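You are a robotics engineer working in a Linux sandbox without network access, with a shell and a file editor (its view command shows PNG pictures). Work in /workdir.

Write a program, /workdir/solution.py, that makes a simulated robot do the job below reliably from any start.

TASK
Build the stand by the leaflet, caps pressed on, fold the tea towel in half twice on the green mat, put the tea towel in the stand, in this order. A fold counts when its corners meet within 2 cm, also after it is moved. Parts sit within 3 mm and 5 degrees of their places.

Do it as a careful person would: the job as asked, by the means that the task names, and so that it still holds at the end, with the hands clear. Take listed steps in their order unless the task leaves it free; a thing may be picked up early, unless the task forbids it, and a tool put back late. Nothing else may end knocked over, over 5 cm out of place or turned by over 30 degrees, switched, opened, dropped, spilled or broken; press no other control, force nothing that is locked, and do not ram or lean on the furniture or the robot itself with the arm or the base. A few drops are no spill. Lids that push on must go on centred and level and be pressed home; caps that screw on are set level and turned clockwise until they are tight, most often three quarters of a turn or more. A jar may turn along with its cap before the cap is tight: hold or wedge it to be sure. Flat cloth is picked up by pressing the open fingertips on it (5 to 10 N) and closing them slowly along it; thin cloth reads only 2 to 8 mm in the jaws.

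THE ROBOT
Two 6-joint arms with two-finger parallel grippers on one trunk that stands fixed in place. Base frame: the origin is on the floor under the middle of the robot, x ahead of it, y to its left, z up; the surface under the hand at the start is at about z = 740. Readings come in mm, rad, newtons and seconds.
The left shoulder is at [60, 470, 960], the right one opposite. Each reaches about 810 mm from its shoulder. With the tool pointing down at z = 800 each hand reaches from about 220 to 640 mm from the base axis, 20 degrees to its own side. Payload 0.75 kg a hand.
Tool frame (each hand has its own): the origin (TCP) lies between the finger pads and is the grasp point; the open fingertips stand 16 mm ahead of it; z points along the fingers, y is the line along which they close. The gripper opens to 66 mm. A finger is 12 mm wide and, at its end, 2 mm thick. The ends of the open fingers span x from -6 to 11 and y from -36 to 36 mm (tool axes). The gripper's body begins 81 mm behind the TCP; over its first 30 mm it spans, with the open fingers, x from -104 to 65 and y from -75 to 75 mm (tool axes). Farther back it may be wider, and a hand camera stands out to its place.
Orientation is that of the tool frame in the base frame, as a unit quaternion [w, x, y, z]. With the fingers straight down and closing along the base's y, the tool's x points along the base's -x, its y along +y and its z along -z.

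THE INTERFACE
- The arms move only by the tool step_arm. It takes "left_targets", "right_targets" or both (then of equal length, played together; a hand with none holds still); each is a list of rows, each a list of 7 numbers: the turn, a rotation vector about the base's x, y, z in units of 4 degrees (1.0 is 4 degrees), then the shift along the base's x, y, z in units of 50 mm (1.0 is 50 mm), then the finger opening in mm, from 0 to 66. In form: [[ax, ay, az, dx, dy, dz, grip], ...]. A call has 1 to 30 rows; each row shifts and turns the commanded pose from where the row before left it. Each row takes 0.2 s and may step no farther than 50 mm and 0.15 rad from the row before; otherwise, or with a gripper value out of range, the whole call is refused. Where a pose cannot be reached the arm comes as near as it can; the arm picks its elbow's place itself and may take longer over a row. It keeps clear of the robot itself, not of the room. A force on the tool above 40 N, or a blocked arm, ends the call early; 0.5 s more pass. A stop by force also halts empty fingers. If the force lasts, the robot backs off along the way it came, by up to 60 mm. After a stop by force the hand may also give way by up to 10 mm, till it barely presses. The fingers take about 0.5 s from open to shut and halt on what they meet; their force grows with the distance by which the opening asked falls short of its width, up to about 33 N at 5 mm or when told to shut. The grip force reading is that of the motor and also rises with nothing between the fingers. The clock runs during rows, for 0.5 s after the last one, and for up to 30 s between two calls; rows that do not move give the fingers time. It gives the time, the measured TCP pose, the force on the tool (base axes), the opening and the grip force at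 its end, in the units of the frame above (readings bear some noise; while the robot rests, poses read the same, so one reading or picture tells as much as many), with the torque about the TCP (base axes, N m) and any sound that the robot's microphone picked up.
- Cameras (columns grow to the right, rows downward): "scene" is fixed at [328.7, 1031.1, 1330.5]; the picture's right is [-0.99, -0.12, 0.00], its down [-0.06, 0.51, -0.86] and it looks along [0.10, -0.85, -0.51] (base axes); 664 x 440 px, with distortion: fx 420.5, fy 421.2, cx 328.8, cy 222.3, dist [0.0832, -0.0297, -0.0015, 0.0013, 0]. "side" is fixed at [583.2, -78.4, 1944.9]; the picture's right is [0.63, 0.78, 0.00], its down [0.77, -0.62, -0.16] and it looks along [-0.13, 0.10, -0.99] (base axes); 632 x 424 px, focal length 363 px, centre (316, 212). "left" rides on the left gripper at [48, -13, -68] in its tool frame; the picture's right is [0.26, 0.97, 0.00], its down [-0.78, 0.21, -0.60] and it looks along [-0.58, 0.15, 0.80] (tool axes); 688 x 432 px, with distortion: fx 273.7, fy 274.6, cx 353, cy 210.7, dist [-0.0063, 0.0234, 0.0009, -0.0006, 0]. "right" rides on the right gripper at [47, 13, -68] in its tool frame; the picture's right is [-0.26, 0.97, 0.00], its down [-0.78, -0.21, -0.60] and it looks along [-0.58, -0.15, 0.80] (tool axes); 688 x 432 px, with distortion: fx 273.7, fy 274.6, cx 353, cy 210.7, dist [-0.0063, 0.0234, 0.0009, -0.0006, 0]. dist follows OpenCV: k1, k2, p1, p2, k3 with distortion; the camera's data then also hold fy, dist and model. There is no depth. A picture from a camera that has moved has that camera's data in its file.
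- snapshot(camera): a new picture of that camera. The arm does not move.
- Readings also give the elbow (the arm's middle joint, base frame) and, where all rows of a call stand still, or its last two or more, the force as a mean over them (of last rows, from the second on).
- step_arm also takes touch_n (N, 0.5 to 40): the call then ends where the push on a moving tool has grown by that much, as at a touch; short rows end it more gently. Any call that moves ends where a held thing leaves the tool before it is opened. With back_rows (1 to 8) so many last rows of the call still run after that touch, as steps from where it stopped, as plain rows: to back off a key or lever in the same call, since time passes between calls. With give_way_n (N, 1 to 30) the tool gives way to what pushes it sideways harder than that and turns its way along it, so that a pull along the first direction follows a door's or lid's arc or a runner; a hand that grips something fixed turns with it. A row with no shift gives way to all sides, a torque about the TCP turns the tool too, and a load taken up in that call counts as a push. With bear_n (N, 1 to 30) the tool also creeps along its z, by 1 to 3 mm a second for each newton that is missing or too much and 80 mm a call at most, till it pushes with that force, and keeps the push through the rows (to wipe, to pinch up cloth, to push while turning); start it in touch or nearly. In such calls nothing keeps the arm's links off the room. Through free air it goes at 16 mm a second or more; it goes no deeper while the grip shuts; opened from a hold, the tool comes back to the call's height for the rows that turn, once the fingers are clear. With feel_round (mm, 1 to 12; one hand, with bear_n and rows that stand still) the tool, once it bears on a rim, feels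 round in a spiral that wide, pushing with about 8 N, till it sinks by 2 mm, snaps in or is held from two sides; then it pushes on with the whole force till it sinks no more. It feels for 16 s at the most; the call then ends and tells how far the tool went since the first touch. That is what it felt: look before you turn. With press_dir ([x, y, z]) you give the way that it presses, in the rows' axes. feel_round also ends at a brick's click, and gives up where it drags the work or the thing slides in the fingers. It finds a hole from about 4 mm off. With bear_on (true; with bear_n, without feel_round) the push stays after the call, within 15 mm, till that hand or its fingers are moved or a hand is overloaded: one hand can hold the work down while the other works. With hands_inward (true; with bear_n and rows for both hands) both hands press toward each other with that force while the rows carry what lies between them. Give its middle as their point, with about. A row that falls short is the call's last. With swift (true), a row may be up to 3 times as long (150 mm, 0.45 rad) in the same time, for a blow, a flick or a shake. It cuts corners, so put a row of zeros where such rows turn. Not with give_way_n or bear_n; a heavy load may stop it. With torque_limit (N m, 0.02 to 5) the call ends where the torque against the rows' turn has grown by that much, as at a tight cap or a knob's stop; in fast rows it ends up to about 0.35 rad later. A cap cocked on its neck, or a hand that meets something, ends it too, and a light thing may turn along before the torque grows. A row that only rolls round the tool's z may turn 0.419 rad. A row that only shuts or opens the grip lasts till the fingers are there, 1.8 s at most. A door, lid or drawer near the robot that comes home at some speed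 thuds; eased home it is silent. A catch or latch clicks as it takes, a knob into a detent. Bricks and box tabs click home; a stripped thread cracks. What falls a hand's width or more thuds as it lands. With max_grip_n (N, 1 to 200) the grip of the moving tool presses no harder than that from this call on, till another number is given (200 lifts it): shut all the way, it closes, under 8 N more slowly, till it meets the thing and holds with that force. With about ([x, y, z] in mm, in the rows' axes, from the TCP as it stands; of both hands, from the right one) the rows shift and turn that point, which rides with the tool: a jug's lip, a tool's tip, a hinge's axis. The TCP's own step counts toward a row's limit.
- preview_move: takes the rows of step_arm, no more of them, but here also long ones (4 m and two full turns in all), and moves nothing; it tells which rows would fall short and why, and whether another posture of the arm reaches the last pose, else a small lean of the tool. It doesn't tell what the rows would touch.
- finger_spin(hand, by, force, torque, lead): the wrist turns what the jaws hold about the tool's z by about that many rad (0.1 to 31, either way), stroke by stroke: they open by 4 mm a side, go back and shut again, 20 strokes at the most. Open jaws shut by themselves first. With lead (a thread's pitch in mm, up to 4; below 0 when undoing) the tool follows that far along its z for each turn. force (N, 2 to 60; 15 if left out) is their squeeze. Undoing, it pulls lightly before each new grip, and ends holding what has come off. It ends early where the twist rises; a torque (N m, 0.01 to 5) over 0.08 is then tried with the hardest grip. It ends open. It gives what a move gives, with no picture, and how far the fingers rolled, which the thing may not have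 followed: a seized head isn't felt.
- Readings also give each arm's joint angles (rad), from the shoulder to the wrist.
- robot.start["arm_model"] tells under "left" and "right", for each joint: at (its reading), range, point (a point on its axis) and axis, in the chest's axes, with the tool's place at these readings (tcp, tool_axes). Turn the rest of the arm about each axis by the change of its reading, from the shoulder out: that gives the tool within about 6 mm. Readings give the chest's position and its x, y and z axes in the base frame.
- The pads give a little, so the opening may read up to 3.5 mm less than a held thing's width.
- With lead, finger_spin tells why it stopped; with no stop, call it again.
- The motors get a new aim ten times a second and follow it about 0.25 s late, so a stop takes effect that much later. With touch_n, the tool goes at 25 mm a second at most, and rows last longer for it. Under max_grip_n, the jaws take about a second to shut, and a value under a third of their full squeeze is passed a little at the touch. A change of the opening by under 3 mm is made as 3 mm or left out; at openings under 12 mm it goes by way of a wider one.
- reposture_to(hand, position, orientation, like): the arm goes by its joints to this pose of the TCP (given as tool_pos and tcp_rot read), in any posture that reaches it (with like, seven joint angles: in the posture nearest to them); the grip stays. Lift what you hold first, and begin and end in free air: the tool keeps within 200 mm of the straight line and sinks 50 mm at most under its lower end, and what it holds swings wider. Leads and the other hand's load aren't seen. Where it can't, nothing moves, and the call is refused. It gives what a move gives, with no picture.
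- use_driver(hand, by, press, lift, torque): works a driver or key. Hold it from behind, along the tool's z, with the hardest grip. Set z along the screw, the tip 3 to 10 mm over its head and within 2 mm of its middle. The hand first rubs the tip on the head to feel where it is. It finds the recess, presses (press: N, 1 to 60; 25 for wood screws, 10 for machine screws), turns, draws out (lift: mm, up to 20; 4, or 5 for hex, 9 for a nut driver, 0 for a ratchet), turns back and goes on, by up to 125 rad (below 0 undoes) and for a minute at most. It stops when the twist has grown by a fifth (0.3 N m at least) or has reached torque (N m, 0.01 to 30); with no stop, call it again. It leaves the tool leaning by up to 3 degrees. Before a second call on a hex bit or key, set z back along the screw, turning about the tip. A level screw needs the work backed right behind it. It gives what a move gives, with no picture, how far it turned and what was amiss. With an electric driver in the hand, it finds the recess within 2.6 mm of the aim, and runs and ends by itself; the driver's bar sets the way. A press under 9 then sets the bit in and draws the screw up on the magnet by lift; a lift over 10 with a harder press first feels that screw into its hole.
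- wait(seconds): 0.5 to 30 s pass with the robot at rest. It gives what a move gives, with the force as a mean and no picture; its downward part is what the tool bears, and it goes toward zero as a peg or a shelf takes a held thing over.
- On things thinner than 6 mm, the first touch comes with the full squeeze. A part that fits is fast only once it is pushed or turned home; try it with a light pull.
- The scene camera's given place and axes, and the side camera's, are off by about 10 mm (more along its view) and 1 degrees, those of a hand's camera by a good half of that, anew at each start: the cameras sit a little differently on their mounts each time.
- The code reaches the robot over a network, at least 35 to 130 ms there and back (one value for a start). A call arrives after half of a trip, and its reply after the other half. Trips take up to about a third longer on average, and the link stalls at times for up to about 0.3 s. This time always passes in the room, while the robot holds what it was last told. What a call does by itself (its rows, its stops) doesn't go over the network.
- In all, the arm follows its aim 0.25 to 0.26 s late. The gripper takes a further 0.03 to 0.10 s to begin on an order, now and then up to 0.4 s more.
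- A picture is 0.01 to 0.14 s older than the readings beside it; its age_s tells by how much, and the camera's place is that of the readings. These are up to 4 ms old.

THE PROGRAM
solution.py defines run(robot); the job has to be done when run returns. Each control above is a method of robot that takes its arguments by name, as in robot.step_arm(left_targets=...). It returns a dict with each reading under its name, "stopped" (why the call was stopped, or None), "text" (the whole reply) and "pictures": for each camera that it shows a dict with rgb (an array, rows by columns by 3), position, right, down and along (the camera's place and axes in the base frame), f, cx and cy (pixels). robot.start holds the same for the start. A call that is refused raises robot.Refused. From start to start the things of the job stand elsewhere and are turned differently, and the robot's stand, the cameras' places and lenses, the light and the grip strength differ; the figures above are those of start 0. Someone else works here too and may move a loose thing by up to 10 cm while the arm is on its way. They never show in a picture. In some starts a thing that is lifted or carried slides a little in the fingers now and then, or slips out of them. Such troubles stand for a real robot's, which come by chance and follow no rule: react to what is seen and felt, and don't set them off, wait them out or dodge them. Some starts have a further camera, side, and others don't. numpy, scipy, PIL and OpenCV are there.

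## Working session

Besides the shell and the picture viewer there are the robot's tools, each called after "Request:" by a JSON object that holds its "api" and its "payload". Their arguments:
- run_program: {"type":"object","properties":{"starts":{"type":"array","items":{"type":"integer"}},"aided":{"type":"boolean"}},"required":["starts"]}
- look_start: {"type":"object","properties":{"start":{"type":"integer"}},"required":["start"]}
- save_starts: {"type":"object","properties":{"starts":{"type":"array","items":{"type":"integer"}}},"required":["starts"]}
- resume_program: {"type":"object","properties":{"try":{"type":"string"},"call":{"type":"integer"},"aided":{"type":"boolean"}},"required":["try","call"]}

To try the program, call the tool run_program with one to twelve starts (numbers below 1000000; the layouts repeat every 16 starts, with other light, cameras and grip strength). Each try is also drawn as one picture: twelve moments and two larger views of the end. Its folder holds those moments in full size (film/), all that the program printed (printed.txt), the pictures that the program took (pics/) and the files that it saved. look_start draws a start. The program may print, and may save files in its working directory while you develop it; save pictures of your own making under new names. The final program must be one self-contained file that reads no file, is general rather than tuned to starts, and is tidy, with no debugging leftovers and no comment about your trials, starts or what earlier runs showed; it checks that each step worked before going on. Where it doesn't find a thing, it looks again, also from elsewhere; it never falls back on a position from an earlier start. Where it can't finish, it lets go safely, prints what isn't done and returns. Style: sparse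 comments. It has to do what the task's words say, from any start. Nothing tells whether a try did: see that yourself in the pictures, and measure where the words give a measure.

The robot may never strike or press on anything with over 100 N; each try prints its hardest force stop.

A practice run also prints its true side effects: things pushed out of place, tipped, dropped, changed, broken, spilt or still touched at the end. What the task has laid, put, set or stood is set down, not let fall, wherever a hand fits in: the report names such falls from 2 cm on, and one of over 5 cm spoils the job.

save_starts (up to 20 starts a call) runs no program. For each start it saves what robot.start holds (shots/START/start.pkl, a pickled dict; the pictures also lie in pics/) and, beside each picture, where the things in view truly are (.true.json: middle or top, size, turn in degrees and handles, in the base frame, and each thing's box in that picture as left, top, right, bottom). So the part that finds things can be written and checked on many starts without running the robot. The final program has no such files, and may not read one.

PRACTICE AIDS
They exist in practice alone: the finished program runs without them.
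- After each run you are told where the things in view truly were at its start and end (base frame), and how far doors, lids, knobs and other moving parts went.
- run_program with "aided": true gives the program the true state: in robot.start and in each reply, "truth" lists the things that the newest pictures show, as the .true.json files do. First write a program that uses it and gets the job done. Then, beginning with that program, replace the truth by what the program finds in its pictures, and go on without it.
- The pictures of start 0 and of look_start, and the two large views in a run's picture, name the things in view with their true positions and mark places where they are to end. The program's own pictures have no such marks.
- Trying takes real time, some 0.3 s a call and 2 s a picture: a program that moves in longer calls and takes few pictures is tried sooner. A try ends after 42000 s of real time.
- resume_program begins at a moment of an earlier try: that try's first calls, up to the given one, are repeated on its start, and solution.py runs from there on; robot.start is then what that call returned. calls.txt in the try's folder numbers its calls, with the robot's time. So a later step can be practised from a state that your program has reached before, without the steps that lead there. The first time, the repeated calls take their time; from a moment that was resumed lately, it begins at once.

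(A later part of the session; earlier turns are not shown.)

View /workdir/view/a.png

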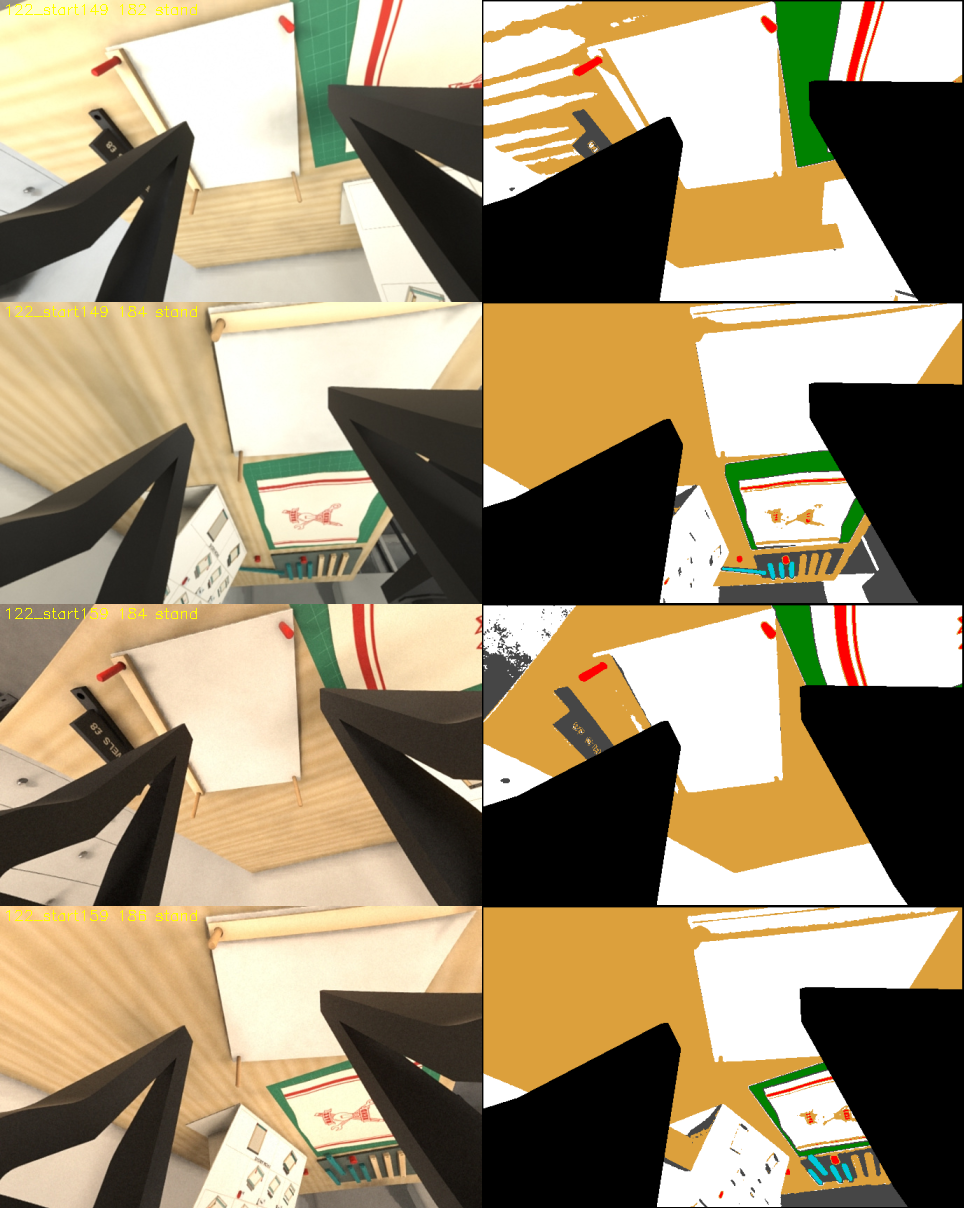

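```bash
cd /workdir/dev && cat ../src/d_fit.py && cat > t71.py <<'E'
from lib import *
from multiprocessing import Pool
def one(r):
    S=shots(r,'stand',False); out=[]
    R=records(r,'stand'); seen={}
    for _,n,pose,nb in R:
        if nb not in seen: seen[nb]=(n,pose)
    pos=[];neg=[]
    for nb,(n,pose) in seen.items():
        sh=[s for s in S if n-5<=s.n<=n][-2:]
        for k,L in ((nb-1,pos),(nb,neg)):
            if 0<=k<9:
                bar,spot=LEAFLET[k]
                p,sup=fit(bar.shape,pose@spot,sh,np.array([1,1,1,0.1,0.1,0.3]))
                L.append('%d:%.2f/%.1f'%(k+1,sup,norm((p-pose@spot)[:3,3])))
    return r[-3:]+' + '+' '.join(pos)+'\n    - '+' '.join(neg)
with Pool(6) as p: print('\n'.join(p.map(one,sorted(glob.glob('/workdir/runs/122_*')))))
E
python3 t71.py; nproc
```

```text
# ---------------------------------------------------------------- fitting shapes to edges

class Shape:
    """Blocks (low, high), upright rods (x, y, foot, top, radius) and level rings (x, y, z, radius).

    Screens are blocks that only hide.
    """

    def __init__(self, blocks=(), rods=(), rings=(), screens=()):
        self.blocks, self.screens = np.reshape(blocks, (-1, 2, 3)), np.reshape(screens, (-1, 2, 3))
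        self.rods, self.rings = rods, rings
        self.corners = [list(itertools.product(np.linspace(low[0], high[0], 15), *zip(low[1:], high[1:])))
                        for low, high in self.blocks]

    def edges(self, eye):
        """Points on the edges that eye sees, with their directions and the points of close parallel edges."""
        found = []

        def add(points, ways, owner=None, beside=None):
            others = [block for k, block in enumerate(self.blocks) if k != owner] + list(self.screens)
            free = ~hidden(points, eye, others)
            beside = points + 1e3 if beside is None else beside
            found.append(np.stack(np.broadcast_arrays(points, ways, beside), 1)[free])

        for k, (low, high) in enumerate(self.blocks):
            for along, side in itertools.product((0, 1), (0, 1)):
                across, steps = 1 - along, np.arange(low[along] + 2.5, high[along] - 2, 4.0)
                top = np.tile([low, high][side], (len(steps), 1)).astype(float)
                top[:, along], top[:, 2] = steps, high[2]
                faces = (eye[across] - top[0, across]) * (2 * side - 1) > 0
                add(top, np.eye(3)[along], k, top - (high - low) * UP if faces else None)
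        for x, y, foot, top, radius in self.rods:
            away = bearing(np.array([x, y]) - eye[:2])
            spread = np.arccos(min(radius / max(norm(eye[:2] - [x, y]), 1e-6), 1))
            if spread > 1:
                for side in (-1, 1):
                    heights = np.arange(foot + 3, top - 1, 2.5)[:, None]
                    add([x, y, 0] + radius * toward(away + side * (np.pi - spread)) + heights * UP, UP)
            turns = away + (np.pi - spread) * np.linspace(-1, 1, 12)
            add(*ring(x, y, top - 1, radius, turns))
        for x, y, z, radius in self.rings:
            add(*ring(x, y, z, radius, np.linspace(0, 2 * np.pi, int(4 * radius), endpoint=False)), 0)
        return np.concatenate(found).transpose(1, 0, 2)


def ring(x, y, z, radius, turns):
    out = np.array([toward(turn) for turn in turns])
    return [x, y, z] + radius * out, np.cross(UP, out)


def hidden(points, eye, blocks, margin=0.8):
    out = np.zeros(len(points), bool)
    way = np.where(np.abs(eye - points) < 1e-6, 1e-6, eye - points)
    for low, high in blocks:
        first, second = (low - margin - points) / way, (high + margin - points) / way
        enters, leaves = np.minimum(first, second).max(1), np.maximum(first, second).min(1)
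        out |= (enters < leaves) & (leaves > 0)
    return out


def nudge(pose, change):
    """The pose shifted (mm) and turned (degrees) about its own axes."""
    return pose @ frame(change[:3], spin(rad(change[3:])))


def edge_profiles(shape, pose, shot, reach):
    """Contrast across each edge point in view, and how a change of the pose moves the point across."""
    points, ways, beside = shape.edges(apply(inverse(pose), shot.camera[:3, 3]))
    pixels = shot.project(apply(pose, points))
    ways = shot.project(apply(pose, points + 0.1 * ways)) - pixels
    ways /= np.maximum(norm(ways, axis=1, keepdims=True), 1e-9)
    across = ways[:, ::-1] * [-1, 1]
    gap = np.abs(((shot.project(apply(pose, beside)) - pixels) * across).sum(1))
    seen = (lookup(shot.clear, pixels, cv2.INTER_NEAREST) > 0) & ((gap > 2.5) | (gap < 0.4))
    if not seen.any():
        return np.zeros((0, 4 * reach + 1)), np.zeros((0, 6)), points[seen]
    points, pixels, ways, across = points[seen], pixels[seen], ways[seen], across[seen]
    steps = np.arange(-2 * reach - 1, 2 * reach + 2) / 2
    line = pixels[:, None] + steps[:, None] * across[:, None]
    colours = sum(lookup(shot.smooth, line + along * ways[:, None]) for along in (-0.8, 0.8)) / 2
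    contrast = norm(colours[:, 2:] - colours[:, :-2], axis=2) / (colours.mean((1, 2))[:, None] + 40)
    contrast *= lookup(shot.clear, line[:, 1:-1], cv2.INTER_NEAREST)
    moves = [((shot.project(apply(nudge(pose, 0.01 * axis), points)) - pixels) * across).sum(1) / 0.01 for axis in np.eye(6)]
    return contrast, np.transpose(moves), points


def edge_offsets(contrast, width):
    """Pixels to the best edge near each profile's middle, and its weight."""
    steps = (np.arange(contrast.shape[1]) - contrast.shape[1] // 2) / 2
    peak = np.pad((contrast[:, 1:-1] >= contrast[:, :-2]) & (contrast[:, 1:-1] > contrast[:, 2:]), ((0, 0), (1, 1)))
    merit = peak * np.sqrt(contrast) * np.exp(-0.5 * (steps / width) ** 2)
    rows, best = np.arange(len(contrast)), np.clip(merit.argmax(1), 1, len(steps) - 2)
    before, at, after = (contrast[rows, best + k] for k in (-1, 0, 1))
    offsets = steps[best] + 0.25 * (after - before) / np.maximum(2 * at - before - after, 1e-6) * peak[rows, best]
    return offsets, peak[rows, best] * at ** 2 / (at ** 2 + 0.06 ** 2)


def search(shape, pose, shots, spread, count=6000):
    """The pose within spread (mm and degrees, own axes) whose edges lie best on those of the pictures."""
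    trials = np.random.default_rng(0).uniform(-1, 1, (count, 6)) * spread
    contrast, moves, _ = (np.concatenate(part) for part in zip(*(edge_profiles(shape, pose, shot, 24) for shot in shots)))
    if len(contrast) < 10:
        return pose
    merit = np.pad(cv2.GaussianBlur(contrast ** 2 / (contrast ** 2 + 0.08 ** 2), (9, 1), 0), ((0, 0), (1, 1)))
    rows, best = np.arange(0, len(merit), len(merit) // 300 + 1), np.zeros(6)
    for share in (1.0, 0.3):
        changes = best + share * trials
        columns = np.clip((2 * changes @ moves[rows].T).round().astype(int) + merit.shape[1] // 2, 0, merit.shape[1] - 1)
        best = changes[merit[rows, columns].sum(1).argmax()]
    return nudge(pose, best)


def fit(shape, pose, shots, spread):
    """Refines a pose that is right to some pixels; returns it and the share of its edges that the pictures bear out."""
    total, support = np.zeros(6), 0.0
    for width in (2.0, 1.5, 1.0, 0.8):
        contrast, moves, _ = (np.concatenate(part) for part in zip(*(edge_profiles(shape, pose, shot, 4) for shot in shots)))
        if len(contrast) < 10:
            return pose, 0.0
        offsets, weights = edge_offsets(contrast, width)
        moves, change = moves * spread, np.zeros(6)
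        for _ in range(4):
            trust = weights / (1 + (2 * (offsets - moves @ change) / width) ** 2)
            change = np.linalg.solve((moves.T * trust) @ moves + np.eye(6), (moves.T * trust) @ offsets - total)
        pose, total = nudge(pose, change * spread), total + change
        support = np.mean(weights * (np.abs(offsets - moves @ change) < 1))
    return pose, support
144 + 1:0.81/0.6 2:0.87/0.7 3:0.82/0.6 4:0.86/0.3 5:0.84/1.0 6:0.88/0.8 7:0.77/1.0 8:0.83/1.0 9:0.65/0.7
    - 1:0.18/0.7 2:0.39/1.8 3:0.49/3.7 4:0.26/0.4 5:0.44/1.3 6:0.42/2.3 7:0.25/0.7 8:0.49/0.8 9:0.39/1.7
145 + 1:0.75/1.7 2:0.79/1.5 3:0.78/0.6 4:0.79/1.5 5:0.81/1.2 6:0.87/2.7 7:0.75/1.8
    - 1:0.14/1.3 2:0.52/2.4 3:0.51/3.0 4:0.27/1.5 5:0.23/1.5 6:0.47/2.1 7:0.26/0.3 8:0.41/2.6
146 + 
    - 1:0.01/0.2
147 + 1:0.81/1.4 2:0.86/1.3 3:0.77/0.7 4:0.80/0.9 5:0.85/1.0 6:0.85/0.9 7:0.72/0.6 8:0.86/1.0 9:0.57/0.7
    - 1:0.14/1.0 2:0.41/2.3 3:0.53/3.4 4:0.33/1.8 5:0.24/1.7 6:0.54/2.3 7:0.24/0.3 8:0.30/2.4 9:0.35/2.1
148 + 1:0.83/0.6 2:0.90/0.3 3:0.82/0.9 4:0.87/0.3 5:0.84/0.5 6:0.87/0.9 7:0.82/1.3 8:0.84/0.9 9:0.66/0.8
    - 1:0.23/2.0 2:0.42/1.9 3:0.55/3.3 4:0.28/0.7 5:0.45/2.4 6:0.51/3.1 7:0.26/0.3 8:0.35/2.2 9:0.31/1.5
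149 + 1:0.79/1.5
    - 1:0.16/0.7 2:0.39/2.0
150 + 1:0.72/0.8 2:0.88/1.6 3:0.81/0.7 4:0.87/0.5 5:0.80/1.4 6:0.89/1.0 7:0.77/0.5 8:0.83/0.7 9:0.66/0.4
    - 1:0.16/1.1 2:0.45/2.1 3:0.40/1.4 4:0.36/0.8 5:0.28/0.8 6:0.58/2.8 7:0.25/0.6 8:0.39/2.1 9:0.42/1.5
151 + 1:0.73/0.2 2:0.87/1.4 3:0.75/1.8 4:0.87/0.3 5:0.79/0.8 6:0.90/1.4 7:0.76/0.7 8:0.88/1.0 9:0.65/0.7
    - 1:0.17/1.3 2:0.44/2.3 3:0.55/2.6 4:0.29/1.5 5:0.32/1.5 6:0.54/1.3 7:0.30/1.2 8:0.51/0.6 9:0.40/1.7
152 + 1:0.75/1.7 2:0.85/0.7 3:0.82/1.5 4:0.79/1.2 5:0.78/1.3 6:0.88/1.0 7:0.73/2.6 8:0.65/1.3 9:0.61/1.3
    - 1:0.16/1.3 2:0.49/1.8 3:0.43/3.1 4:0.35/1.5 5:0.30/1.6 6:0.43/2.1 7:0.30/0.3 8:0.51/1.2 9:0.43/1.5
155 + 1:0.76/1.6 2:0.67/1.1 3:0.74/1.3 4:0.78/1.0 5:0.75/0.9 6:0.70/0.3 7:0.68/0.9 8:0.71/1.1 9:0.54/0.3
    - 1:0.14/0.8 2:0.27/1.0 3:0.51/4.0 4:0.27/1.4 5:0.24/1.3 6:0.52/1.6 7:0.26/0.8 8:0.14/0.3 9:0.40/1.3
158 + 1:0.73/0.6 2:0.76/1.1 3:0.72/0.6 4:0.82/0.3 5:0.75/0.7 6:0.86/1.3 7:0.68/0.8 8:0.82/0.9 9:0.54/0.8
    - 1:0.15/1.5 2:0.43/2.5 3:0.50/3.7 4:0.26/1.4 5:0.23/1.3 6:0.54/2.7 7:0.25/0.7 8:0.27/2.5 9:0.38/0.6
159 + 1:0.81/1.2
    - 1:0.18/0.4 2:0.37/1.9
2
```

```bash
cd /workdir/dev && for s in 144 146 149 151 159; do echo == $s; grep -nE -B3 -A3 "left the tool" ../runs/122_start$s/log.txt | grep -v "settle\|TROUBLE" | head -24 | cut -c1-200; done
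```

```text
== 144
288-TAKE right long slat 16.8 [-1.54 -1.84 19.92] [-0.  0.]
289-   shot 518 right ref t 903.3 [323.08  10.57 759.1 ]
290-HELD [-1.54 -0.17 19.91] 0.61 [-0.21 -0.  ] 0.7248646
291:   STOP stopped in row 5 (right hand): the held thing left the tool; the commanded pose is now the measured one []
293-PEEK 521 trouble [[353,226,741],[357,-174,741],[631,-182,741],[629,215,741]] gaps [276,-11,0] [274,-8,0]
294-   shot 529 left survey t 916.9 [ 309.86  419.58 1044.25]
295-   shot 531 left survey t 919.0 [ 419.88  329.97 1045.31]
--
670:   STOP stopped in row 9 (left hand): the held thing left the tool; the commanded pose is now the measured one []
671-JOG [ 0.07 -1.34  0.04] 0.0 15.9
672-   shot 1137 left jog t 1876.0 [474.02 105.26 756.82]
673-   shot 1141 left open t 1881.7 [482.11 113.04 892.15]
--
706:   STOP stopped in row 9 (left hand): the held thing left the tool; the commanded pose is now the measured one []
707-JOG [ -3.69 -11.17   0.49] 0.0 15.4
708-   shot 1201 left jog t 1966.0 [480.61 114.7  757.69]
709-   shot 1205 left open t 1971.9 [498.07 127.62 892.78]
== 146
457-   shot 797 right ref t 1384.9 [325.88 -25.63 757.49]
458-HELD [-3.1   0.68 17.37] 0.15 [-0.37 -0.  ] 0.95576644
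459-   SOUND 798 heard: thud
460:   STOP stopped in row 7 (right hand): the held thing left the tool; the commanded pose is now the measured one []
462-PEEK 800 trouble [[341,122,741],[376,-272,741],[642,-255,741],[614,141,741]] gaps [273,19,0] [266,17,0]
463-   shot 808 left survey t 1398.2 [ 310.28  419.53 1044.44]
464-   shot 810 left survey t 1400.3 [ 419.42  329.62 1043.01]
--
631-TAKE right long slat 16.9 [-3.56 -0.58 19.88] [-0.  0.]
632-   shot 1079 right ref t 1858.0 [328.18 -24.93 759.59]
633-HELD [-3.56  0.61 19.83] 0.03 [-0.69  0.  ] 0.9868374
634:   STOP stopped in row 5 (right hand): the held thing left the tool; the commanded pose is now the measured one []
636-PEEK 1082 trouble [[341,122,741],[376,-272,741],[642,-255,741],[614,141,741]] gaps [273,19,0] [266,17,0]
637-END 1087 1868.7
== 149
166-   shot 320 left bar t 551.8 [432.03 323.4  878.87]
167-BAR long slat [412.75 322.08 748.17] 91.4 0.99 2
168-TAKE left long slat 16.8 [-0.84  1.51 19.69] [-0.  0.]
169:   STOP stopped in row 7 (left hand): the held thing left the tool; the commanded pose is now the measured one []
171-PEEK 329 trouble [[355,112,741],[355,-286,741],[629,-301,741],[629,94,741]] gaps [274,-18,0] [274,-15,0]
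172-   shot 336 left survey t 573.7 [ 311.02  420.24 1045.32]
173-   shot 338 left survey t 575.8 [ 420.57  330.59 1045.39]
== 151
359-   shot 635 left bar t 1128.6 [382.48 309.4  878.47]
360-BAR long slat [363.82 309.32 747.68] 90.6 0.98 2
361-TAKE left long slat 17.0 [ 0.    2.53 19.06] [-0.  0.]
362:   STOP stopped in row 6 (left hand): the held thing left the tool; the commanded pose is now the measured one []
364-PEEK 643 trouble [[298,127,741],[310,-273,741],[582,-279,741],[573,117,741]] gaps [275,-10,0] [272,-6,0]
365-   shot 650 left survey t 1153.9 [ 310.22  419.25 1044.24]
366-   shot 652 left survey t 1156.1 [ 419.96  329.94 1044.64]
== 159
172-   shot 328 left bar t 566.5 [443.03 444.43 876.33]
173-BAR long slat [426.45 444.07 747.83] 91.92 0.98 2
174-TAKE left long slat 16.9 [ 0.8   0.65 19.69] [-0.  0.]
175:   STOP stopped in row 5 (left hand): the held thing left the tool; the commanded pose is now the measured one []
177-PEEK 337 trouble [[366,233,741],[353,-168,741],[627,-188,741],[640,211,741]] gaps [274,-22,0] [274,-20,0]
178-   shot 344 left survey t 588.2 [ 310.51  419.85 1045.11]
179-   shot 346 left survey t 590.3 [ 420.49  329.81 1044.73]
```

```bash
cd /workdir/dev && sed -n 50,135p ../runs/122_start146/log.txt | grep -v "settle\|towel t" | cut -c1-190; ls ../runs/122_start146
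```

```text
TOWEL [ 465. -102.  741.] 14.0 0.86 home [506. -57. 741.]
PEEK 110 towel [[267,54,741],[386,-326,741],[648,-250,741],[533,129,741]] gaps [266,75,0] [262,76,0]
   slide [-14.61  -5.18   2.59] [ -1.24 -14.45   0.84] 299.57
TOWEL [495. -75. 741.] 4.0 0.88 home [506. -57. 741.]
PEEK 134 towel [[335,113,741],[378,-280,741],[643,-255,741],[608,140,741]] gaps [273,27,0] [265,25,0]
   slide [-16.69  -9.66   1.81] [ -3.16 -14.39   0.58] 295.05
TOWEL [498. -72. 741.] 2.0 0.87 home [506. -57. 741.]
PEEK 157 towel [[341,122,741],[376,-272,741],[642,-255,741],[614,141,741]] gaps [273,19,0] [266,17,0]
CHECKPOINT making room 164 t 278.3
   shot 166 right survey t 279.9 [ 339.01 -431.24 1043.21]
   shot 168 right survey t 282.2 [ 510.31 -379.52 1044.37]
   shot 170 right bar t 285.0 [ 516.2  -455.94  883.35]
   board [ 496.96 -455.57  753.95] 0.69685084 0.42
BAR price board [ 496.96 -455.57  753.95] 87.14 0.7 1
TAKE right price board 7.0 [ 0.61 -2.05 46.4 ] [-0.  0.]
   shot 184 right stand t 308.8 [ 376.   -384.97  949.05]
   shot 186 right stand t 312.7 [ 588.4  -547.95  946.08]
STAND [ 503.27 -458.8   753.64] -1.63 0.038628127 moved [ 6.58 -3.3  -0.3 ] [0.   0.01 1.29]
   shot 188 right survey t 316.3 [ 338.42 -430.49 1046.67]
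   shot 190 right survey t 318.8 [ 509.89 -381.1  1043.87]
   shot 192 right stand t 321.3 [ 445.71 -438.45  949.66]
   shot 194 right stand t 325.2 [ 608.27 -624.1   945.84]
STAND [ 551.37 -523.17  754.6 ] -11.55 0.78748536 moved [ 0.49 -0.34  0.27] [-0.08 -0.07 -0.08]
CHECKPOINT clearing the base 194 t 325.2
   shot 196 left survey t 327.1 [ 311.    419.79 1045.78]
   shot 198 left survey t 329.2 [ 421.94  329.89 1045.  ]
   shot 200 left survey t 331.3 [ 530.1   429.76 1044.18]
   shot 202 left survey t 333.2 [ 583.85  356.27 1039.66]
   shot 204 left survey t 334.9 [ 637.67  400.98 1020.11]
SLATS l(382,345,748)0.99 l(425,344,748)0.99 l(321,219,748)0.95 s(555,379,746)0.92 s(512,381,746)0.92 l(468,342,746)0.91 s(723,306,738)0.90 s(636,414,746)0.90 [615.51 199.43 757.   552.77 187
   shot 206 left bar t 342.9 [401.16 343.48 877.82]
BAR long slat [382.16 345.82 748.86] 88.3 0.98 3
TAKE left long slat 16.9 [ 1.1   1.81 18.11] [-0.  0.]
   shot 219 right bar t 368.7 [347.45 -22.24 868.52]
BAR long slat [328.29 -20.84 739.33] 90.24 0.98 1
TAKE right long slat 16.9 [ 0.   -1.25 18.34] [-0.  0.]
   shot 227 right ref t 379.9 [327.08 -20.77 757.67]
HELD [ 0.    0.01 18.34] 0.11 [-0.1 -0. ] 0.60668904
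   shot 229 right check t 384.6 [ 453.1  -445.09  908.36]
   check 0.8921698 [-0.15 -0.01  0.04]
      home [1.85 0.91 1.09 0.16] [1 1 1 0 1 0]
      home [-0.56  1.14 -0.6   0.13] [1 0 0 0 0 0]
      home [ 0.18 -1.86  1.23 -0.41] [1 0 0 0 0 0]
      home [ 0.89  0.82  2.84 -0.03] [1 1 1 0 1 0]
      home [-0.36  0.73  0.42  0.08] [1 0 0 0 0 0]
      home [ 1.44 -0.74  2.69 -0.26] [0 1 1 0 1 0]
      home [-0.65  0.2   2.21 -0.29] [0 1 1 0 1 0]
      home [-2.03  0.37  0.88 -0.18] [0 1 1 0 1 0]
      home [ 0.55  0.38 -0.3  -0.28] [0 0 0 0 0 0]
   shot 241 right hover t 402.3 [ 530.83 -621.11  846.96]
      pivot 3.67 nan
SLID
   shot 252 right stand t 420.2 [ 442.15 -439.1   948.15]
   shot 254 right stand t 424.1 [ 611.25 -623.82  946.41]
STAND [ 551.75 -523.19  754.41] -11.63 0.7723599 moved [ 0.53  0.07 -0.23] [-0.04 -0.1  -0.23]
   shot 256 right bar t 429.3 [345.47 -20.23 870.71]
BAR long slat [327.24 -20.98 740.16] 90.5 0.98 1
TAKE right long slat 16.9 [-1.92  0.94 18.62] [-0.  0.]
   shot 265 right ref t 441.2 [328.21 -22.97 758.78]
HELD [-1.92  0.76 18.6 ] -0.08 [0.22 0.  ] 0.9859514
   shot 267 right check t 445.9 [ 453.34 -443.43  907.59]
   check 0.8827277 [-0.45  0.08  0.05]
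      home [1.98 2.05 2.32 0.19] [1 1 1 0 1 0]
      home [ 1.6  -1.2  -0.54 -0.02] [1 1 1 0 1 0]
      home [-0.93 -0.72  0.79  0.05] [1 1 1 0 1 0]
calls.txt
film
film.png
log.pkl
log.txt
pics
printed.txt
solution.py
state_164.pkl
state_194.pkl
state_40.pkl
```

```bash
cd /workdir/dev && cat t69.py; python3 t69.py stand 122_start146 | head -20; python3 t69.py "price board" 122_start146 | head; sed -n 168,186p ../runs/122_start146/calls.txt | cut -c1-150; sed -n 135,175p ../runs/122_start146/log.txt | grep -v "settle\|towel t" | cut -c1-190
```

```text
from lib import *
name=sys.argv[1]
for r in sys.argv[2:]:
  for d in sorted(glob.glob(f'/workdir/runs/{r}*')):
    seen=[]
    try: E=records(d,'shot')
    except Exception: continue
    for e in E:
        for t in e[-1] or []:
            if t['name']==name:
                k=(t.get('centre'),t.get('yaw'))
                if not seen or k!=seen[-1][1]: seen.append((e[1],k))
    print(d[-14:],seen)
s/122_start146 [(4, ([503.0, -452.0, 779.0], -92.0)), (4, (None, -92.0)), (6, ([503.0, -452.0, 779.0], -92.0)), (6, (None, -92.0)), (8, ([503.0, -452.0, 779.0], -92.0)), (8, (None, -92.0)), (10, ([503.0, -452.0, 779.0], -92.0)), (10, (None, -92.0)), (12, ([503.0, -452.0, 779.0], -92.0)), (12, (None, -92.0)), (14, ([503.0, -452.0, 779.0], -92.0)), (14, (None, -92.0)), (16, ([503.0, -452.0, 779.0], -92.0)), (16, (None, -92.0)), (18, ([503.0, -452.0, 779.0], -92.0)), (18, (None, -92.0)), (20, ([503.0, -452.0, 779.0], -92.0)), (20, (None, -92.0)), (23, ([503.0, -452.0, 779.0], -92.0)), (23, (None, -92.0)), (25, ([503.0, -452.0, 779.0], -92.0)), (25, (None, -92.0)), (27, ([503.0, -452.0, 779.0], -92.0)), (27, (None, -92.0)), (29, ([503.0, -452.0, 779.0], -92.0)), (29, (None, -92.0)), (31, ([503.0, -452.0, 779.0], -92.0)), (31, (None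, -92.0)), (33, ([503.0, -452.0, 779.0], -92.0)), (33, (None, -92.0)), (35, ([503.0, -452.0, 779.0], -92.0)), (35, (None, -92.0)), (37, ([503.0, -452.0, 779.0], -92.0)), (37, (None, -92.0)), (39, ([503.0, -452.0, 779.0], -92.0)), (39, (None, -92.0)), (42, ([503.0, -452.0, 779.0], -92.0)), (42, (None, -92.0)), (45, ([503.0, -452.0, 779.0], -92.0)), (45, (None, -92.0)), (47, ([503.0, -452.0, 779.0], -92.0)), (47, (None, -92.0)), (50, ([503.0, -452.0, 779.0], -92.0)), (50, (None, -92.0)), (52, ([503.0, -452.0, 779.0], -92.0)), (52, (None, -92.0)), (55, ([503.0, -452.0, 779.0], -92.0)), (55, (None, -92.0)), (57, ([503.0, -452.0, 779.0], -92.0)), (57, (None, -92.0)), (59, ([503.0, -452.0, 779.0], -92.0)), (59, (None, -92.0)), (66, ([503.0, -452.0, 779.0], -92.0)), (66, (None, -92.0)), (68, ([503.0, -452.0, 779.0], -92.0)), (68, (None, -92.0)), (80, ([503.0, -452.0, 779.0], -92.0)), (80, (None, -92.0)), (82, ([503.0, -452.0, 779.0], -92.0)), (82, (None, -92.0)), (84, ([503.0, -452.0, 779.0], -92.0)), (84, (None, -92.0)), (88, ([503.0, -452.0, 779.0], -92.0)), (88, (None, -92.0)), (90, ([503.0, -452.0, 779.0], -92.0)), (90, (None, -92.0)), (92, ([503.0, -452.0, 779.0], -92.0)), (92, (None, -92.0)), (96, ([503.0, -452.0, 779.0], -92.0)), (96, (None, -92.0)), (98, ([503.0, -452.0, 779.0], -92.0)), (98, (None, -92.0)), (100, ([503.0, -452.0, 779.0], -92.0)), (100, (None, -92.0)), (103, ([503.0, -452.0, 779.0], -92.0)), (103, (None, -92.0)), (106, ([503.0, -452.0, 779.0], -92.0)), (106, (None, -92.0)), (108, ([503.0, -452.0, 779.0], -92.0)), (108, (None, -92.0)), (119, ([503.0, -452.0, 779.0], -92.0)), (119, (None, -92.0)), (122, ([503.0, -452.0, 779.0], -92.0)), (122, (None, -92.0)), (124, ([503.0, -452.0, 779.0], -92.0)), (124, (None, -92.0)), (127, ([503.0, -452.0, 779.0], -92.0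)), (127, (None, -92.0)), (129, ([503.0, -452.0, 779.0], -92.0)), (129, (None, -92.0)), (131, ([503.0, -452.0, 779.0], -92.0)), (131, (None, -92.0)), (143, ([503.0, -452.0, 779.0], -92.0)), (143, (None, -92.0)), (145, ([503.0, -452.0, 779.0], -92.0)), (145, (None, -92.0)), (147, ([503.0, -452.0, 779.0], -92.0)), (147, (None, -92.0)), (151, ([503.0, -452.0, 779.0], -92.0)), (151, (None, -92.0)), (153, ([503.0, -452.0, 779.0], -92.0)), (153, (None, -92.0)), (155, ([503.0, -452.0, 779.0], -92.0)), (155, (None, -92.0)), (166, ([503.0, -452.0, 779.0], -92.0)), (166, (None, -92.0)), (168, ([503.0, -452.0, 779.0], -92.0)), (168, (None, -92.0)), (170, ([503.0, -452.0, 779.0], -92.0)), (170, (None, -92.0)), (184, ([558.0, -519.0, 779.0], -101.0)), (184, (None, -101.0)), (186, ([558.0, -519.0, 779.0], -101.0)), (186, (None, -101.0)), (188, ([558.0, -519.0, 779.0], -101.0)), (188, (None, -101.0)), (190, ([558.0, -519.0, 779.0], -101.0)), (190, (None, -101.0)), (192, ([558.0, -519.0, 779.0], -101.0)), (192, (None, -101.0)), (194, ([558.0, -519.0, 779.0], -101.0)), (194, (None, -101.0)), (196, ([558.0, -519.0, 779.0], -101.0)), (196, (None, -101.0)), (198, ([558.0, -519.0, 779.0], -101.0)), (198, (None, -101.0)), (200, ([558.0, -519.0, 779.0], -101.0)), (200, (None, -101.0)), (202, ([558.0, -519.0, 779.0], -101.0)), (202, (None, -101.0)), (204, ([558.0, -519.0, 779.0], -101.0)), (204, (None, -101.0)), (206, ([558.0, -519.0, 779.0], -101.0)), (206, (None, -101.0)), (219, ([558.0, -519.0, 779.0], -101.0)), (219, (None, -101.0)), (227, ([558.0, -519.0, 779.0], -101.0)), (227, (None, -101.0)), (229, ([558.0, -519.0, 779.0], -101.0)), (229, (None, -101.0)), (241, ([558.0, -519.0, 779.0], -101.0)), (241, (None, -101.0)), (252, ([558.0, -519.0, 779.0], -101.0)), (252, (None, -101.0)), (254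, ([558.0, -519.0, 779.0], -101.0)), (254, (None, -101.0)), (256, ([558.0, -519.0, 779.0], -101.0)), (256, (None, -101.0)), (265, ([558.0, -519.0, 779.0], -101.0)), (265, (None, -101.0)), (267, ([558.0, -519.0, 779.0], -101.0)), (267, (None, -101.0)), (274, ([558.0, -519.0, 779.0], -101.0)), (274, (None, -101.0)), (277, ([558.0, -519.0, 779.0], -101.0)), (277, (None, -101.0)), (280, ([558.0, -519.0, 779.0], -101.0)), (280, (None, -101.0)), (291, ([558.0, -519.0, 779.0], -101.0)), (291, (None, -101.0)), (294, ([558.0, -519.0, 779.0], -101.0)), (294, (None, -101.0)), (296, ([558.0, -519.0, 779.0], -101.0)), (296, (None, -101.0)), (298, ([558.0, -519.0, 779.0], -101.0)), (298, (None, -101.0)), (300, ([558.0, -519.0, 779.0], -101.0)), (300, (None, -101.0)), (302, ([558.0, -519.0, 779.0], -101.0)), (302, (None, -101.0)), (304, ([558.0, -519.0, 779.0], -101.0)), (304, (None, -101.0)), (306, ([558.0, -519.0, 779.0], -101.0)), (306, (None, -101.0)), (309, ([558.0, -519.0, 779.0], -101.0)), (309, (None, -101.0)), (311, ([558.0, -519.0, 779.0], -101.0)), (311, (None, -101.0)), (313, ([558.0, -519.0, 779.0], -101.0)), (313, (None, -101.0)), (315, ([558.0, -519.0, 779.0], -101.0)), (315, (None, -101.0)), (317, ([558.0, -519.0, 779.0], -101.0)), (317, (None, -101.0)), (320, ([558.0, -519.0, 779.0], -101.0)), (320, (None, -101.0)), (334, ([558.0, -519.0, 779.0], -101.0)), (334, (None, -101.0)), (342, ([558.0, -519.0, 779.0], -101.0)), (342, (None, -101.0)), (344, ([558.0, -519.0, 779.0], -101.0)), (344, (None, -101.0)), (348, ([558.0, -519.0, 779.0], -101.0)), (348, (None, -101.0)), (359, ([558.0, -519.0, 779.0], -101.0)), (359, (None, -101.0)), (361, ([558.0, -519.0, 779.0], -101.0)), (361, (None, -101.0)), (363, ([558.0, -519.0, 779.0], -101.0)), (363, (None, -101.0)), (372, ([558.0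, -519.0, 779.0], -101.0)), (372, (None, -101.0)), (374, ([558.0, -519.0, 779.0], -101.0)), (374, (None, -101.0)), (383, ([558.0, -519.0, 779.0], -101.0)), (383, (None, -101.0)), (394, ([558.0, -519.0, 779.0], -101.0)), (394, (None, -101.0)), (396, ([558.0, -519.0, 779.0], -101.0)), (396, (None, -101.0)), (398, ([558.0, -519.0, 779.0], -101.0)), (398, (None, -101.0)), (402, ([558.0, -519.0, 779.0], -101.0)), (402, (None, -101.0)), (408, ([558.0, -519.0, 779.0], -101.0)), (408, (None, -101.0)), (410, ([558.0, -519.0, 779.0], -101.0)), (410, (None, -101.0)), (416, ([558.0, -519.0, 779.0], -101.0)), (416, (None, -101.0)), (419, ([558.0, -519.0, 779.0], -101.0)), (419, (None, -101.0)), (429, ([558.0, -519.0, 779.0], -101.0)), (429, (None, -101.0)), (431, ([558.0, -519.0, 779.0], -101.0)), (431, (None, -101.0)), (433, ([558.0, -519.0, 779.0], -101.0)), (433, (None, -101.0)), (436, ([558.0, -519.0, 779.0], -101.0)), (436, (None, -101.0)), (444, ([558.0, -519.0, 779.0], -101.0)), (444, (None, -101.0)), (446, ([558.0, -519.0, 779.0], -101.0)), (446, (None, -101.0)), (451, ([558.0, -519.0, 779.0], -101.0)), (451, (None, -101.0)), (454, ([558.0, -519.0, 779.0], -101.0)), (454, (None, -101.0)), (465, ([558.0, -519.0, 779.0], -101.0)), (465, (None, -101.0)), (467, ([558.0, -519.0, 779.0], -101.0)), (467, (None, -101.0)), (469, ([558.0, -519.0, 779.0], -101.0)), (469, (None, -101.0)), (473, ([558.0, -519.0, 779.0], -101.0)), (473, (None, -101.0)), (479, ([558.0, -519.0, 779.0], -101.0)), (479, (None, -101.0)), (481, ([558.0, -519.0, 779.0], -101.0)), (481, (None, -101.0)), (489, ([558.0, -519.0, 779.0], -101.0)), (489, (None, -101.0)), (492, ([558.0, -519.0, 779.0], -101.0)), (492, (None, -101.0)), (501, ([558.0, -519.0, 779.0], -101.0)), (501, (None, -101.0)), (503, ([558.0, -519.0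, 779.0], -101.0)), (503, (None, -101.0)), (505, ([558.0, -519.0, 779.0], -101.0)), (505, (None, -101.0)), (512, ([558.0, -519.0, 779.0], -101.0)), (512, (None, -101.0)), (514, ([558.0, -519.0, 779.0], -101.0)), (514, (None, -101.0)), (523, ([558.0, -519.0, 779.0], -101.0)), (523, (None, -101.0)), (526, ([558.0, -519.0, 779.0], -101.0)), (526, (None, -101.0)), (536, ([558.0, -519.0, 779.0], -101.0)), (536, (None, -101.0)), (538, ([558.0, -519.0, 779.0], -101.0)), (538, (None, -101.0)), (540, ([558.0, -519.0, 779.0], -101.0)), (540, (None, -101.0)), (548, ([558.0, -519.0, 779.0], -101.0)), (548, (None, -101.0)), (550, ([558.0, -519.0, 779.0], -101.0)), (550, (None, -101.0)), (555, ([558.0, -519.0, 779.0], -101.0)), (555, (None, -101.0)), (558, ([558.0, -519.0, 779.0], -101.0)), (558, (None, -101.0)), (568, ([558.0, -519.0, 779.0], -101.0)), (568, (None, -101.0)), (570, ([558.0, -519.0, 779.0], -101.0)), (570, (None, -101.0)), (572, ([558.0, -519.0, 779.0], -101.0)), (572, (None, -101.0)), (580, ([558.0, -519.0, 779.0], -101.0)), (580, (None, -101.0)), (582, ([558.0, -519.0, 779.0], -101.0)), (582, (None, -101.0)), (599, ([558.0, -519.0, 779.0], -101.0)), (599, (None, -101.0)), (610, ([558.0, -519.0, 779.0], -101.0)), (610, (None, -101.0)), (612, ([558.0, -519.0, 779.0], -101.0)), (612, (None, -101.0)), (614, ([558.0, -519.0, 779.0], -101.0)), (614, (None, -101.0)), (618, ([558.0, -519.0, 779.0], -101.0)), (618, (None, -101.0)), (623, ([558.0, -519.0, 779.0], -101.0)), (623, (None, -101.0)), (625, ([558.0, -519.0, 779.0], -101.0)), (625, (None, -101.0)), (635, ([558.0, -519.0, 779.0], -101.0)), (635, (None, -101.0)), (638, ([558.0, -519.0, 779.0], -101.0)), (638, (None, -101.0)), (647, ([558.0, -519.0, 779.0], -101.0)), (647, (None, -101.0)), (649, ([558.0, -519.0, 779.0],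 -101.0)), (649, (None, -101.0)), (651, ([558.0, -519.0, 779.0], -101.0)), (651, (None, -101.0)), (659, ([558.0, -519.0, 779.0], -101.0)), (659, (None, -101.0)), (661, ([558.0, -519.0, 779.0], -101.0)), (661, (None, -101.0)), (667, ([558.0, -519.0, 779.0], -101.0)), (667, (None, -101.0)), (670, ([558.0, -519.0, 779.0], -101.0)), (670, (None, -101.0)), (673, ([558.0, -519.0, 779.0], -101.0)), (673, (None, -101.0)), (685, ([558.0, -519.0, 779.0], -101.0)), (685, (None, -101.0)), (687, ([558.0, -519.0, 779.0], -101.0)), (687, (None, -101.0)), (689, ([558.0, -519.0, 779.0], -101.0)), (689, (None, -101.0)), (691, ([558.0, -519.0, 779.0], -101.0)), (691, (None, -101.0)), (693, ([558.0, -519.0, 779.0], -101.0)), (693, (None, -101.0)), (695, ([558.0, -519.0, 779.0], -101.0)), (695, (None, -101.0)), (697, ([558.0, -519.0, 779.0], -101.0)), (697, (None, -101.0)), (699, ([558.0, -519.0, 779.0], -101.0)), (699, (None, -101.0)), (702, ([558.0, -519.0, 779.0], -101.0)), (702, (None, -101.0)), (704, ([558.0, -519.0, 779.0], -101.0)), (704, (None, -101.0)), (706, ([558.0, -519.0, 779.0], -101.0)), (706, (None, -101.0)), (708, ([558.0, -519.0, 779.0], -101.0)), (708, (None, -101.0)), (710, ([558.0, -519.0, 779.0], -101.0)), (710, (None, -101.0)), (713, ([558.0, -519.0, 779.0], -101.0)), (713, (None, -101.0)), (727, ([558.0, -519.0, 779.0], -101.0)), (727, (None, -101.0)), (735, ([558.0, -519.0, 779.0], -101.0)), (735, (None, -101.0)), (737, ([558.0, -519.0, 779.0], -101.0)), (737, (None, -101.0)), (747, ([558.0, -519.0, 779.0], -101.0)), (747, (None, -101.0)), (757, ([558.0, -519.0, 779.0], -101.0)), (757, (None, -101.0)), (759, ([558.0, -519.0, 779.0], -101.0)), (759, (None, -101.0)), (761, ([558.0, -519.0, 779.0], -101.0)), (761, (None, -101.0)), (769, ([558.0, -519.0, 779.0], -101.0)),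 (769, (None, -101.0)), (771, ([558.0, -519.0, 779.0], -101.0)), (771, (None, -101.0)), (775, ([558.0, -519.0, 779.0], -101.0)), (775, (None, -101.0)), (784, ([558.0, -519.0, 779.0], -101.0)), (784, (None, -101.0)), (786, ([558.0, -519.0, 779.0], -101.0)), (786, (None, -101.0)), (789, ([558.0, -519.0, 779.0], -101.0)), (789, (None, -101.0)), (797, ([558.0, -519.0, 779.0], -101.0)), (797, (None, -101.0)), (808, ([558.0, -519.0, 779.0], -101.0)), (808, (None, -101.0)), (810, ([558.0, -519.0, 779.0], -101.0)), (810, (None, -101.0)), (812, ([558.0, -519.0, 779.0], -101.0)), (812, (None, -101.0)), (814, ([558.0, -519.0, 779.0], -101.0)), (814, (None, -101.0)), (816, ([558.0, -519.0, 779.0], -101.0)), (816, (None, -101.0)), (818, ([558.0, -519.0, 779.0], -101.0)), (818, (None, -101.0)), (820, ([558.0, -519.0, 779.0], -101.0)), (820, (None, -101.0)), (822, ([558.0, -519.0, 779.0], -101.0)), (822, (None, -101.0)), (825, ([558.0, -519.0, 779.0], -101.0)), (825, (None, -101.0)), (827, ([558.0, -519.0, 779.0], -101.0)), (827, (None, -101.0)), (829, ([558.0, -519.0, 779.0], -101.0)), (829, (None, -101.0)), (831, ([558.0, -519.0, 779.0], -101.0)), (831, (None, -101.0)), (833, ([558.0, -519.0, 779.0], -101.0)), (833, (None, -101.0)), (836, ([558.0, -519.0, 779.0], -101.0)), (836, (None, -101.0)), (845, ([558.0, -519.0, 779.0], -101.0)), (845, (None, -101.0)), (847, ([558.0, -519.0, 779.0], -101.0)), (847, (None, -101.0)), (854, ([558.0, -519.0, 779.0], -101.0)), (854, (None, -101.0)), (864, ([558.0, -519.0, 779.0], -101.0)), (864, (None, -101.0)), (866, ([558.0, -519.0, 779.0], -101.0)), (866, (None, -101.0)), (868, ([558.0, -519.0, 779.0], -101.0)), (868, (None, -101.0)), (876, ([558.0, -519.0, 779.0], -101.0)), (876, (None, -101.0)), (878, ([558.0, -519.0, 779.0], -101.0)), (878, (None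, -101.0)), (891, ([558.0, -519.0, 779.0], -101.0)), (891, (None, -101.0)), (901, ([558.0, -519.0, 779.0], -101.0)), (901, (None, -101.0)), (903, ([558.0, -519.0, 779.0], -101.0)), (903, (None, -101.0)), (905, ([558.0, -519.0, 779.0], -101.0)), (905, (None, -101.0)), (913, ([558.0, -519.0, 779.0], -101.0)), (913, (None, -101.0)), (915, ([558.0, -519.0, 779.0], -101.0)), (915, (None, -101.0)), (924, ([558.0, -519.0, 779.0], -101.0)), (924, (None, -101.0)), (934, ([558.0, -519.0, 779.0], -101.0)), (934, (None, -101.0)), (936, ([558.0, -519.0, 779.0], -101.0)), (936, (None, -101.0)), (938, ([558.0, -519.0, 779.0], -101.0)), (938, (None, -101.0)), (946, ([558.0, -519.0, 779.0], -101.0)), (946, (None, -101.0)), (948, ([558.0, -519.0, 779.0], -101.0)), (948, (None, -101.0)), (957, ([558.0, -519.0, 779.0], -101.0)), (957, (None, -101.0)), (967, ([558.0, -519.0, 779.0], -101.0)), (967, (None, -101.0)), (969, ([558.0, -519.0, 779.0], -101.0)), (969, (None, -101.0)), (971, ([558.0, -519.0, 779.0], -101.0)), (971, (None, -101.0)), (977, ([558.0, -519.0, 779.0], -101.0)), (977, (None, -101.0)), (979, ([558.0, -519.0, 779.0], -101.0)), (979, (None, -101.0)), (987, ([558.0, -519.0, 779.0], -101.0)), (987, (None, -101.0)), (997, ([558.0, -519.0, 779.0], -101.0)), (997, (None, -101.0)), (999, ([558.0, -519.0, 779.0], -101.0)), (999, (None, -101.0)), (1001, ([558.0, -519.0, 779.0], -101.0)), (1001, (None, -101.0)), (1009, ([558.0, -519.0, 779.0], -101.0)), (1009, (None, -101.0)), (1011, ([558.0, -519.0, 779.0], -101.0)), (1011, (None, -101.0)), (1019, ([558.0, -519.0, 779.0], -101.0)), (1019, (None, -101.0)), (1029, ([558.0, -519.0, 779.0], -101.0)), (1029, (None, -101.0)), (1031, ([558.0, -519.0, 779.0], -101.0)), (1031, (None, -101.0)), (1033, ([558.0, -519.0, 779.0], -101.0)), (1033,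 (None, -101.0)), (1041, ([558.0, -519.0, 779.0], -101.0)), (1041, (None, -101.0)), (1043, ([558.0, -519.0, 779.0], -101.0)), (1043, (None, -101.0)), (1055, ([558.0, -519.0, 779.0], -101.0)), (1055, (None, -101.0)), (1066, ([558.0, -519.0, 779.0], -101.0)), (1066, (None, -101.0)), (1068, ([558.0, -519.0, 779.0], -101.0)), (1068, (None, -101.0)), (1070, ([558.0, -519.0, 779.0], -101.0)), (1070, (None, -101.0)), (1079, ([558.0, -519.0, 779.0], -101.0)), (1079, (None, -101.0))]
s/122_start146 [(4, ([503.0, -452.0, 778.0], -92.0)), (184, ([580.0, -631.0, 778.0], -178.0)), (277, ([579.0, -631.0, 778.0], -178.0)), (291, ([579.0, -636.0, 779.0], -171.0)), (348, ([579.0, -634.0, 779.0], -171.0)), (383, ([579.0, -633.0, 778.0], -171.0)), (685, ([579.0, -633.0, 779.0], -171.0)), (775, ([579.0, -634.0, 779.0], -171.0)), (891, ([579.0, -636.0, 779.0], -171.0)), (924, ([579.0, -636.0, 779.0], -172.0)), (957, ([579.0, -635.0, 779.0], -172.0)), (987, ([579.0, -636.0, 779.0], -172.0))]
168 282.2 s snapshot
169 285.0 s step_arm
170 285.1 s snapshot
171 289.5 s step_arm
172 290.7 s step_arm
173 291.9 s step_arm
174 292.9 s step_arm
175 297.7 s step_arm
176 298.7 s step_arm
177 299.9 s step_arm
178 301.0 s step_arm
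179 302.2 s step_arm
180 303.4 s step_arm
181 305.0 s step_arm
182 305.8 s reposture_to
183 308.8 s step_arm
184 308.9 s snapshot
185 312.7 s step_arm
186 312.8 s snapshot
      home [-0.93 -0.72  0.79  0.05] [1 1 1 0 1 0]
      home [-1.15 -1.28  0.24  0.07] [1 1 1 0 1 0]
      home [-0.84 -0.16 -0.2   0.17] [0 0 0 0 0 0]
   shot 274 right hover t 456.5 [ 530.09 -621.31  847.02]
      pivot 1.83 0.31
   shot 277 right engaged t 465.8 [ 529.3  -620.67  833.29]
      pivot 0.71 -0.33
PECK long slat 0 [ 3.49 -6.51] -0.33 [ 1.27 -0.09  1.27 -0.85] [ 0.32  1.15  0.31 -0.85] [-0.6  0.5 -0.1]
   shot 280 right engaged t 475.2 [ 529.81 -621.72  827.93]
      pivot 1.96 -0.36
PECK long slat 0 [ -2.23 -11.51] -0.36 [ 1.27 -0.09  1.27 -0.85] [ 1.04  0.31  1.03 -1.96] [-0.4 -0.3  7.9]
   STOP stopped in row 16 (right hand): the force on the tool passed its limit at 41 N (the readings are from after the stop); the commanded pose is now the measured one []
   press 6 [0.4  0.19 0.03] [0. 0. 0.] [0.6 0.  6. ]
   press 10 [ 0.4   0.18 -0.2 ] [-0.  0. -0.] [ 3.  -1.1  7.8]
SEAT [35.56 43.47] [ 3.  -1.1  7.8] [ 5.4  -0.66 39.51]
TROUBLE 286 a long slat sticks on its dowels | add mount
PEEK 287 trouble [[341,122,741],[376,-272,741],[642,-255,741],[614,141,741]] gaps [273,19,0] [266,17,0]
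   shot 291 left survey t 490.1 [ 307.86  419.38 1040.11]
   shot 294 left survey t 493.0 [ 420.45  330.28 1043.5 ]
   shot 296 left survey t 495.1 [ 530.88  429.8  1045.4 ]
   shot 298 left survey t 497.0 [ 585.84  357.11 1039.58]
   shot 300 left survey t 498.7 [ 637.73  403.93 1016.76]
   shot 302 left survey t 501.4 [ 531.47  169.07 1035.41]
   shot 304 left survey t 503.2 [ 437.3   136.44 1047.69]
   shot 306 left survey t 505.4 [ 294.22  129.24 1047.46]
   shot 309 right survey t 511.9 [ 535.15 -170.92 1031.46]
   shot 311 right survey t 513.8 [ 445.76 -129.24 1040.9 ]
   shot 313 right survey t 515.9 [ 294.55 -131.76 1044.87]
   shot 315 right survey t 519.0 [ 337.46 -432.67 1045.79]
   shot 317 right survey t 521.3 [ 508.69 -379.67 1042.98]
SLATS l(320,219,748)0.90 l(424,344,749)0.89 s(636,414,747)0.88 s(723,306,738)0.87 s(554,380,748)0.86 s(511,381,747)0.85 l(468,343,746)0.78 l(304,-44,738)0.46 [552.28 190.4  757.   614.94 202
   shot 320 left bar t 550.4 [339.14 216.96 876.46]
BAR long slat [321.26 220.27 748.86] -100.83 0.95 1
TAKE left long slat 16.9 [-0.18 -0.44 19.17] [-0.  0.]
   shot 334 right bar t 575.2 [348.74 -24.39 868.94]
BAR long slat [327.93 -21.23 740.3 ] 90.3 0.79 1
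TAKE right long slat 16.9 [-2.29 -2.8  17.85] [-0.  0.]
   shot 342 right ref t 586.0 [325.21 -23.44 758.17]
HELD [-2.29  0.26 17.86] 0.13 [0.26 0.  ] 0.92310655
```

```bash
cd /workdir && python3 - <<'E'
exec(open('dev/ed.py').read())
sub('dev/t69.py',("if t['name']==name:","if t['name']==name and t.get('centre'):"),("print(d[-14:],seen)","print(d[-14:],str(seen[:14]).replace('.0','').replace(' ',''))"))
E
cat > dev/e57.py <<'E'
def run(robot):
    try:
        job = restored(Job, robot, 122, 164)
        for arm in job.arms: arm.update(robot.start)
        job.shoot(job.right, 'x'); peek(job, 'x')
        say([(t['name'], t.get('centre'), t.get('yaw')) for t in job.truth if t['name'] in ('stand', 'price board')])
    except Exception:
        say(traceback.format_exc())
E
python3 dev/build.py dev/devtools.py dev/e57.py
```

```text
(no output)
```

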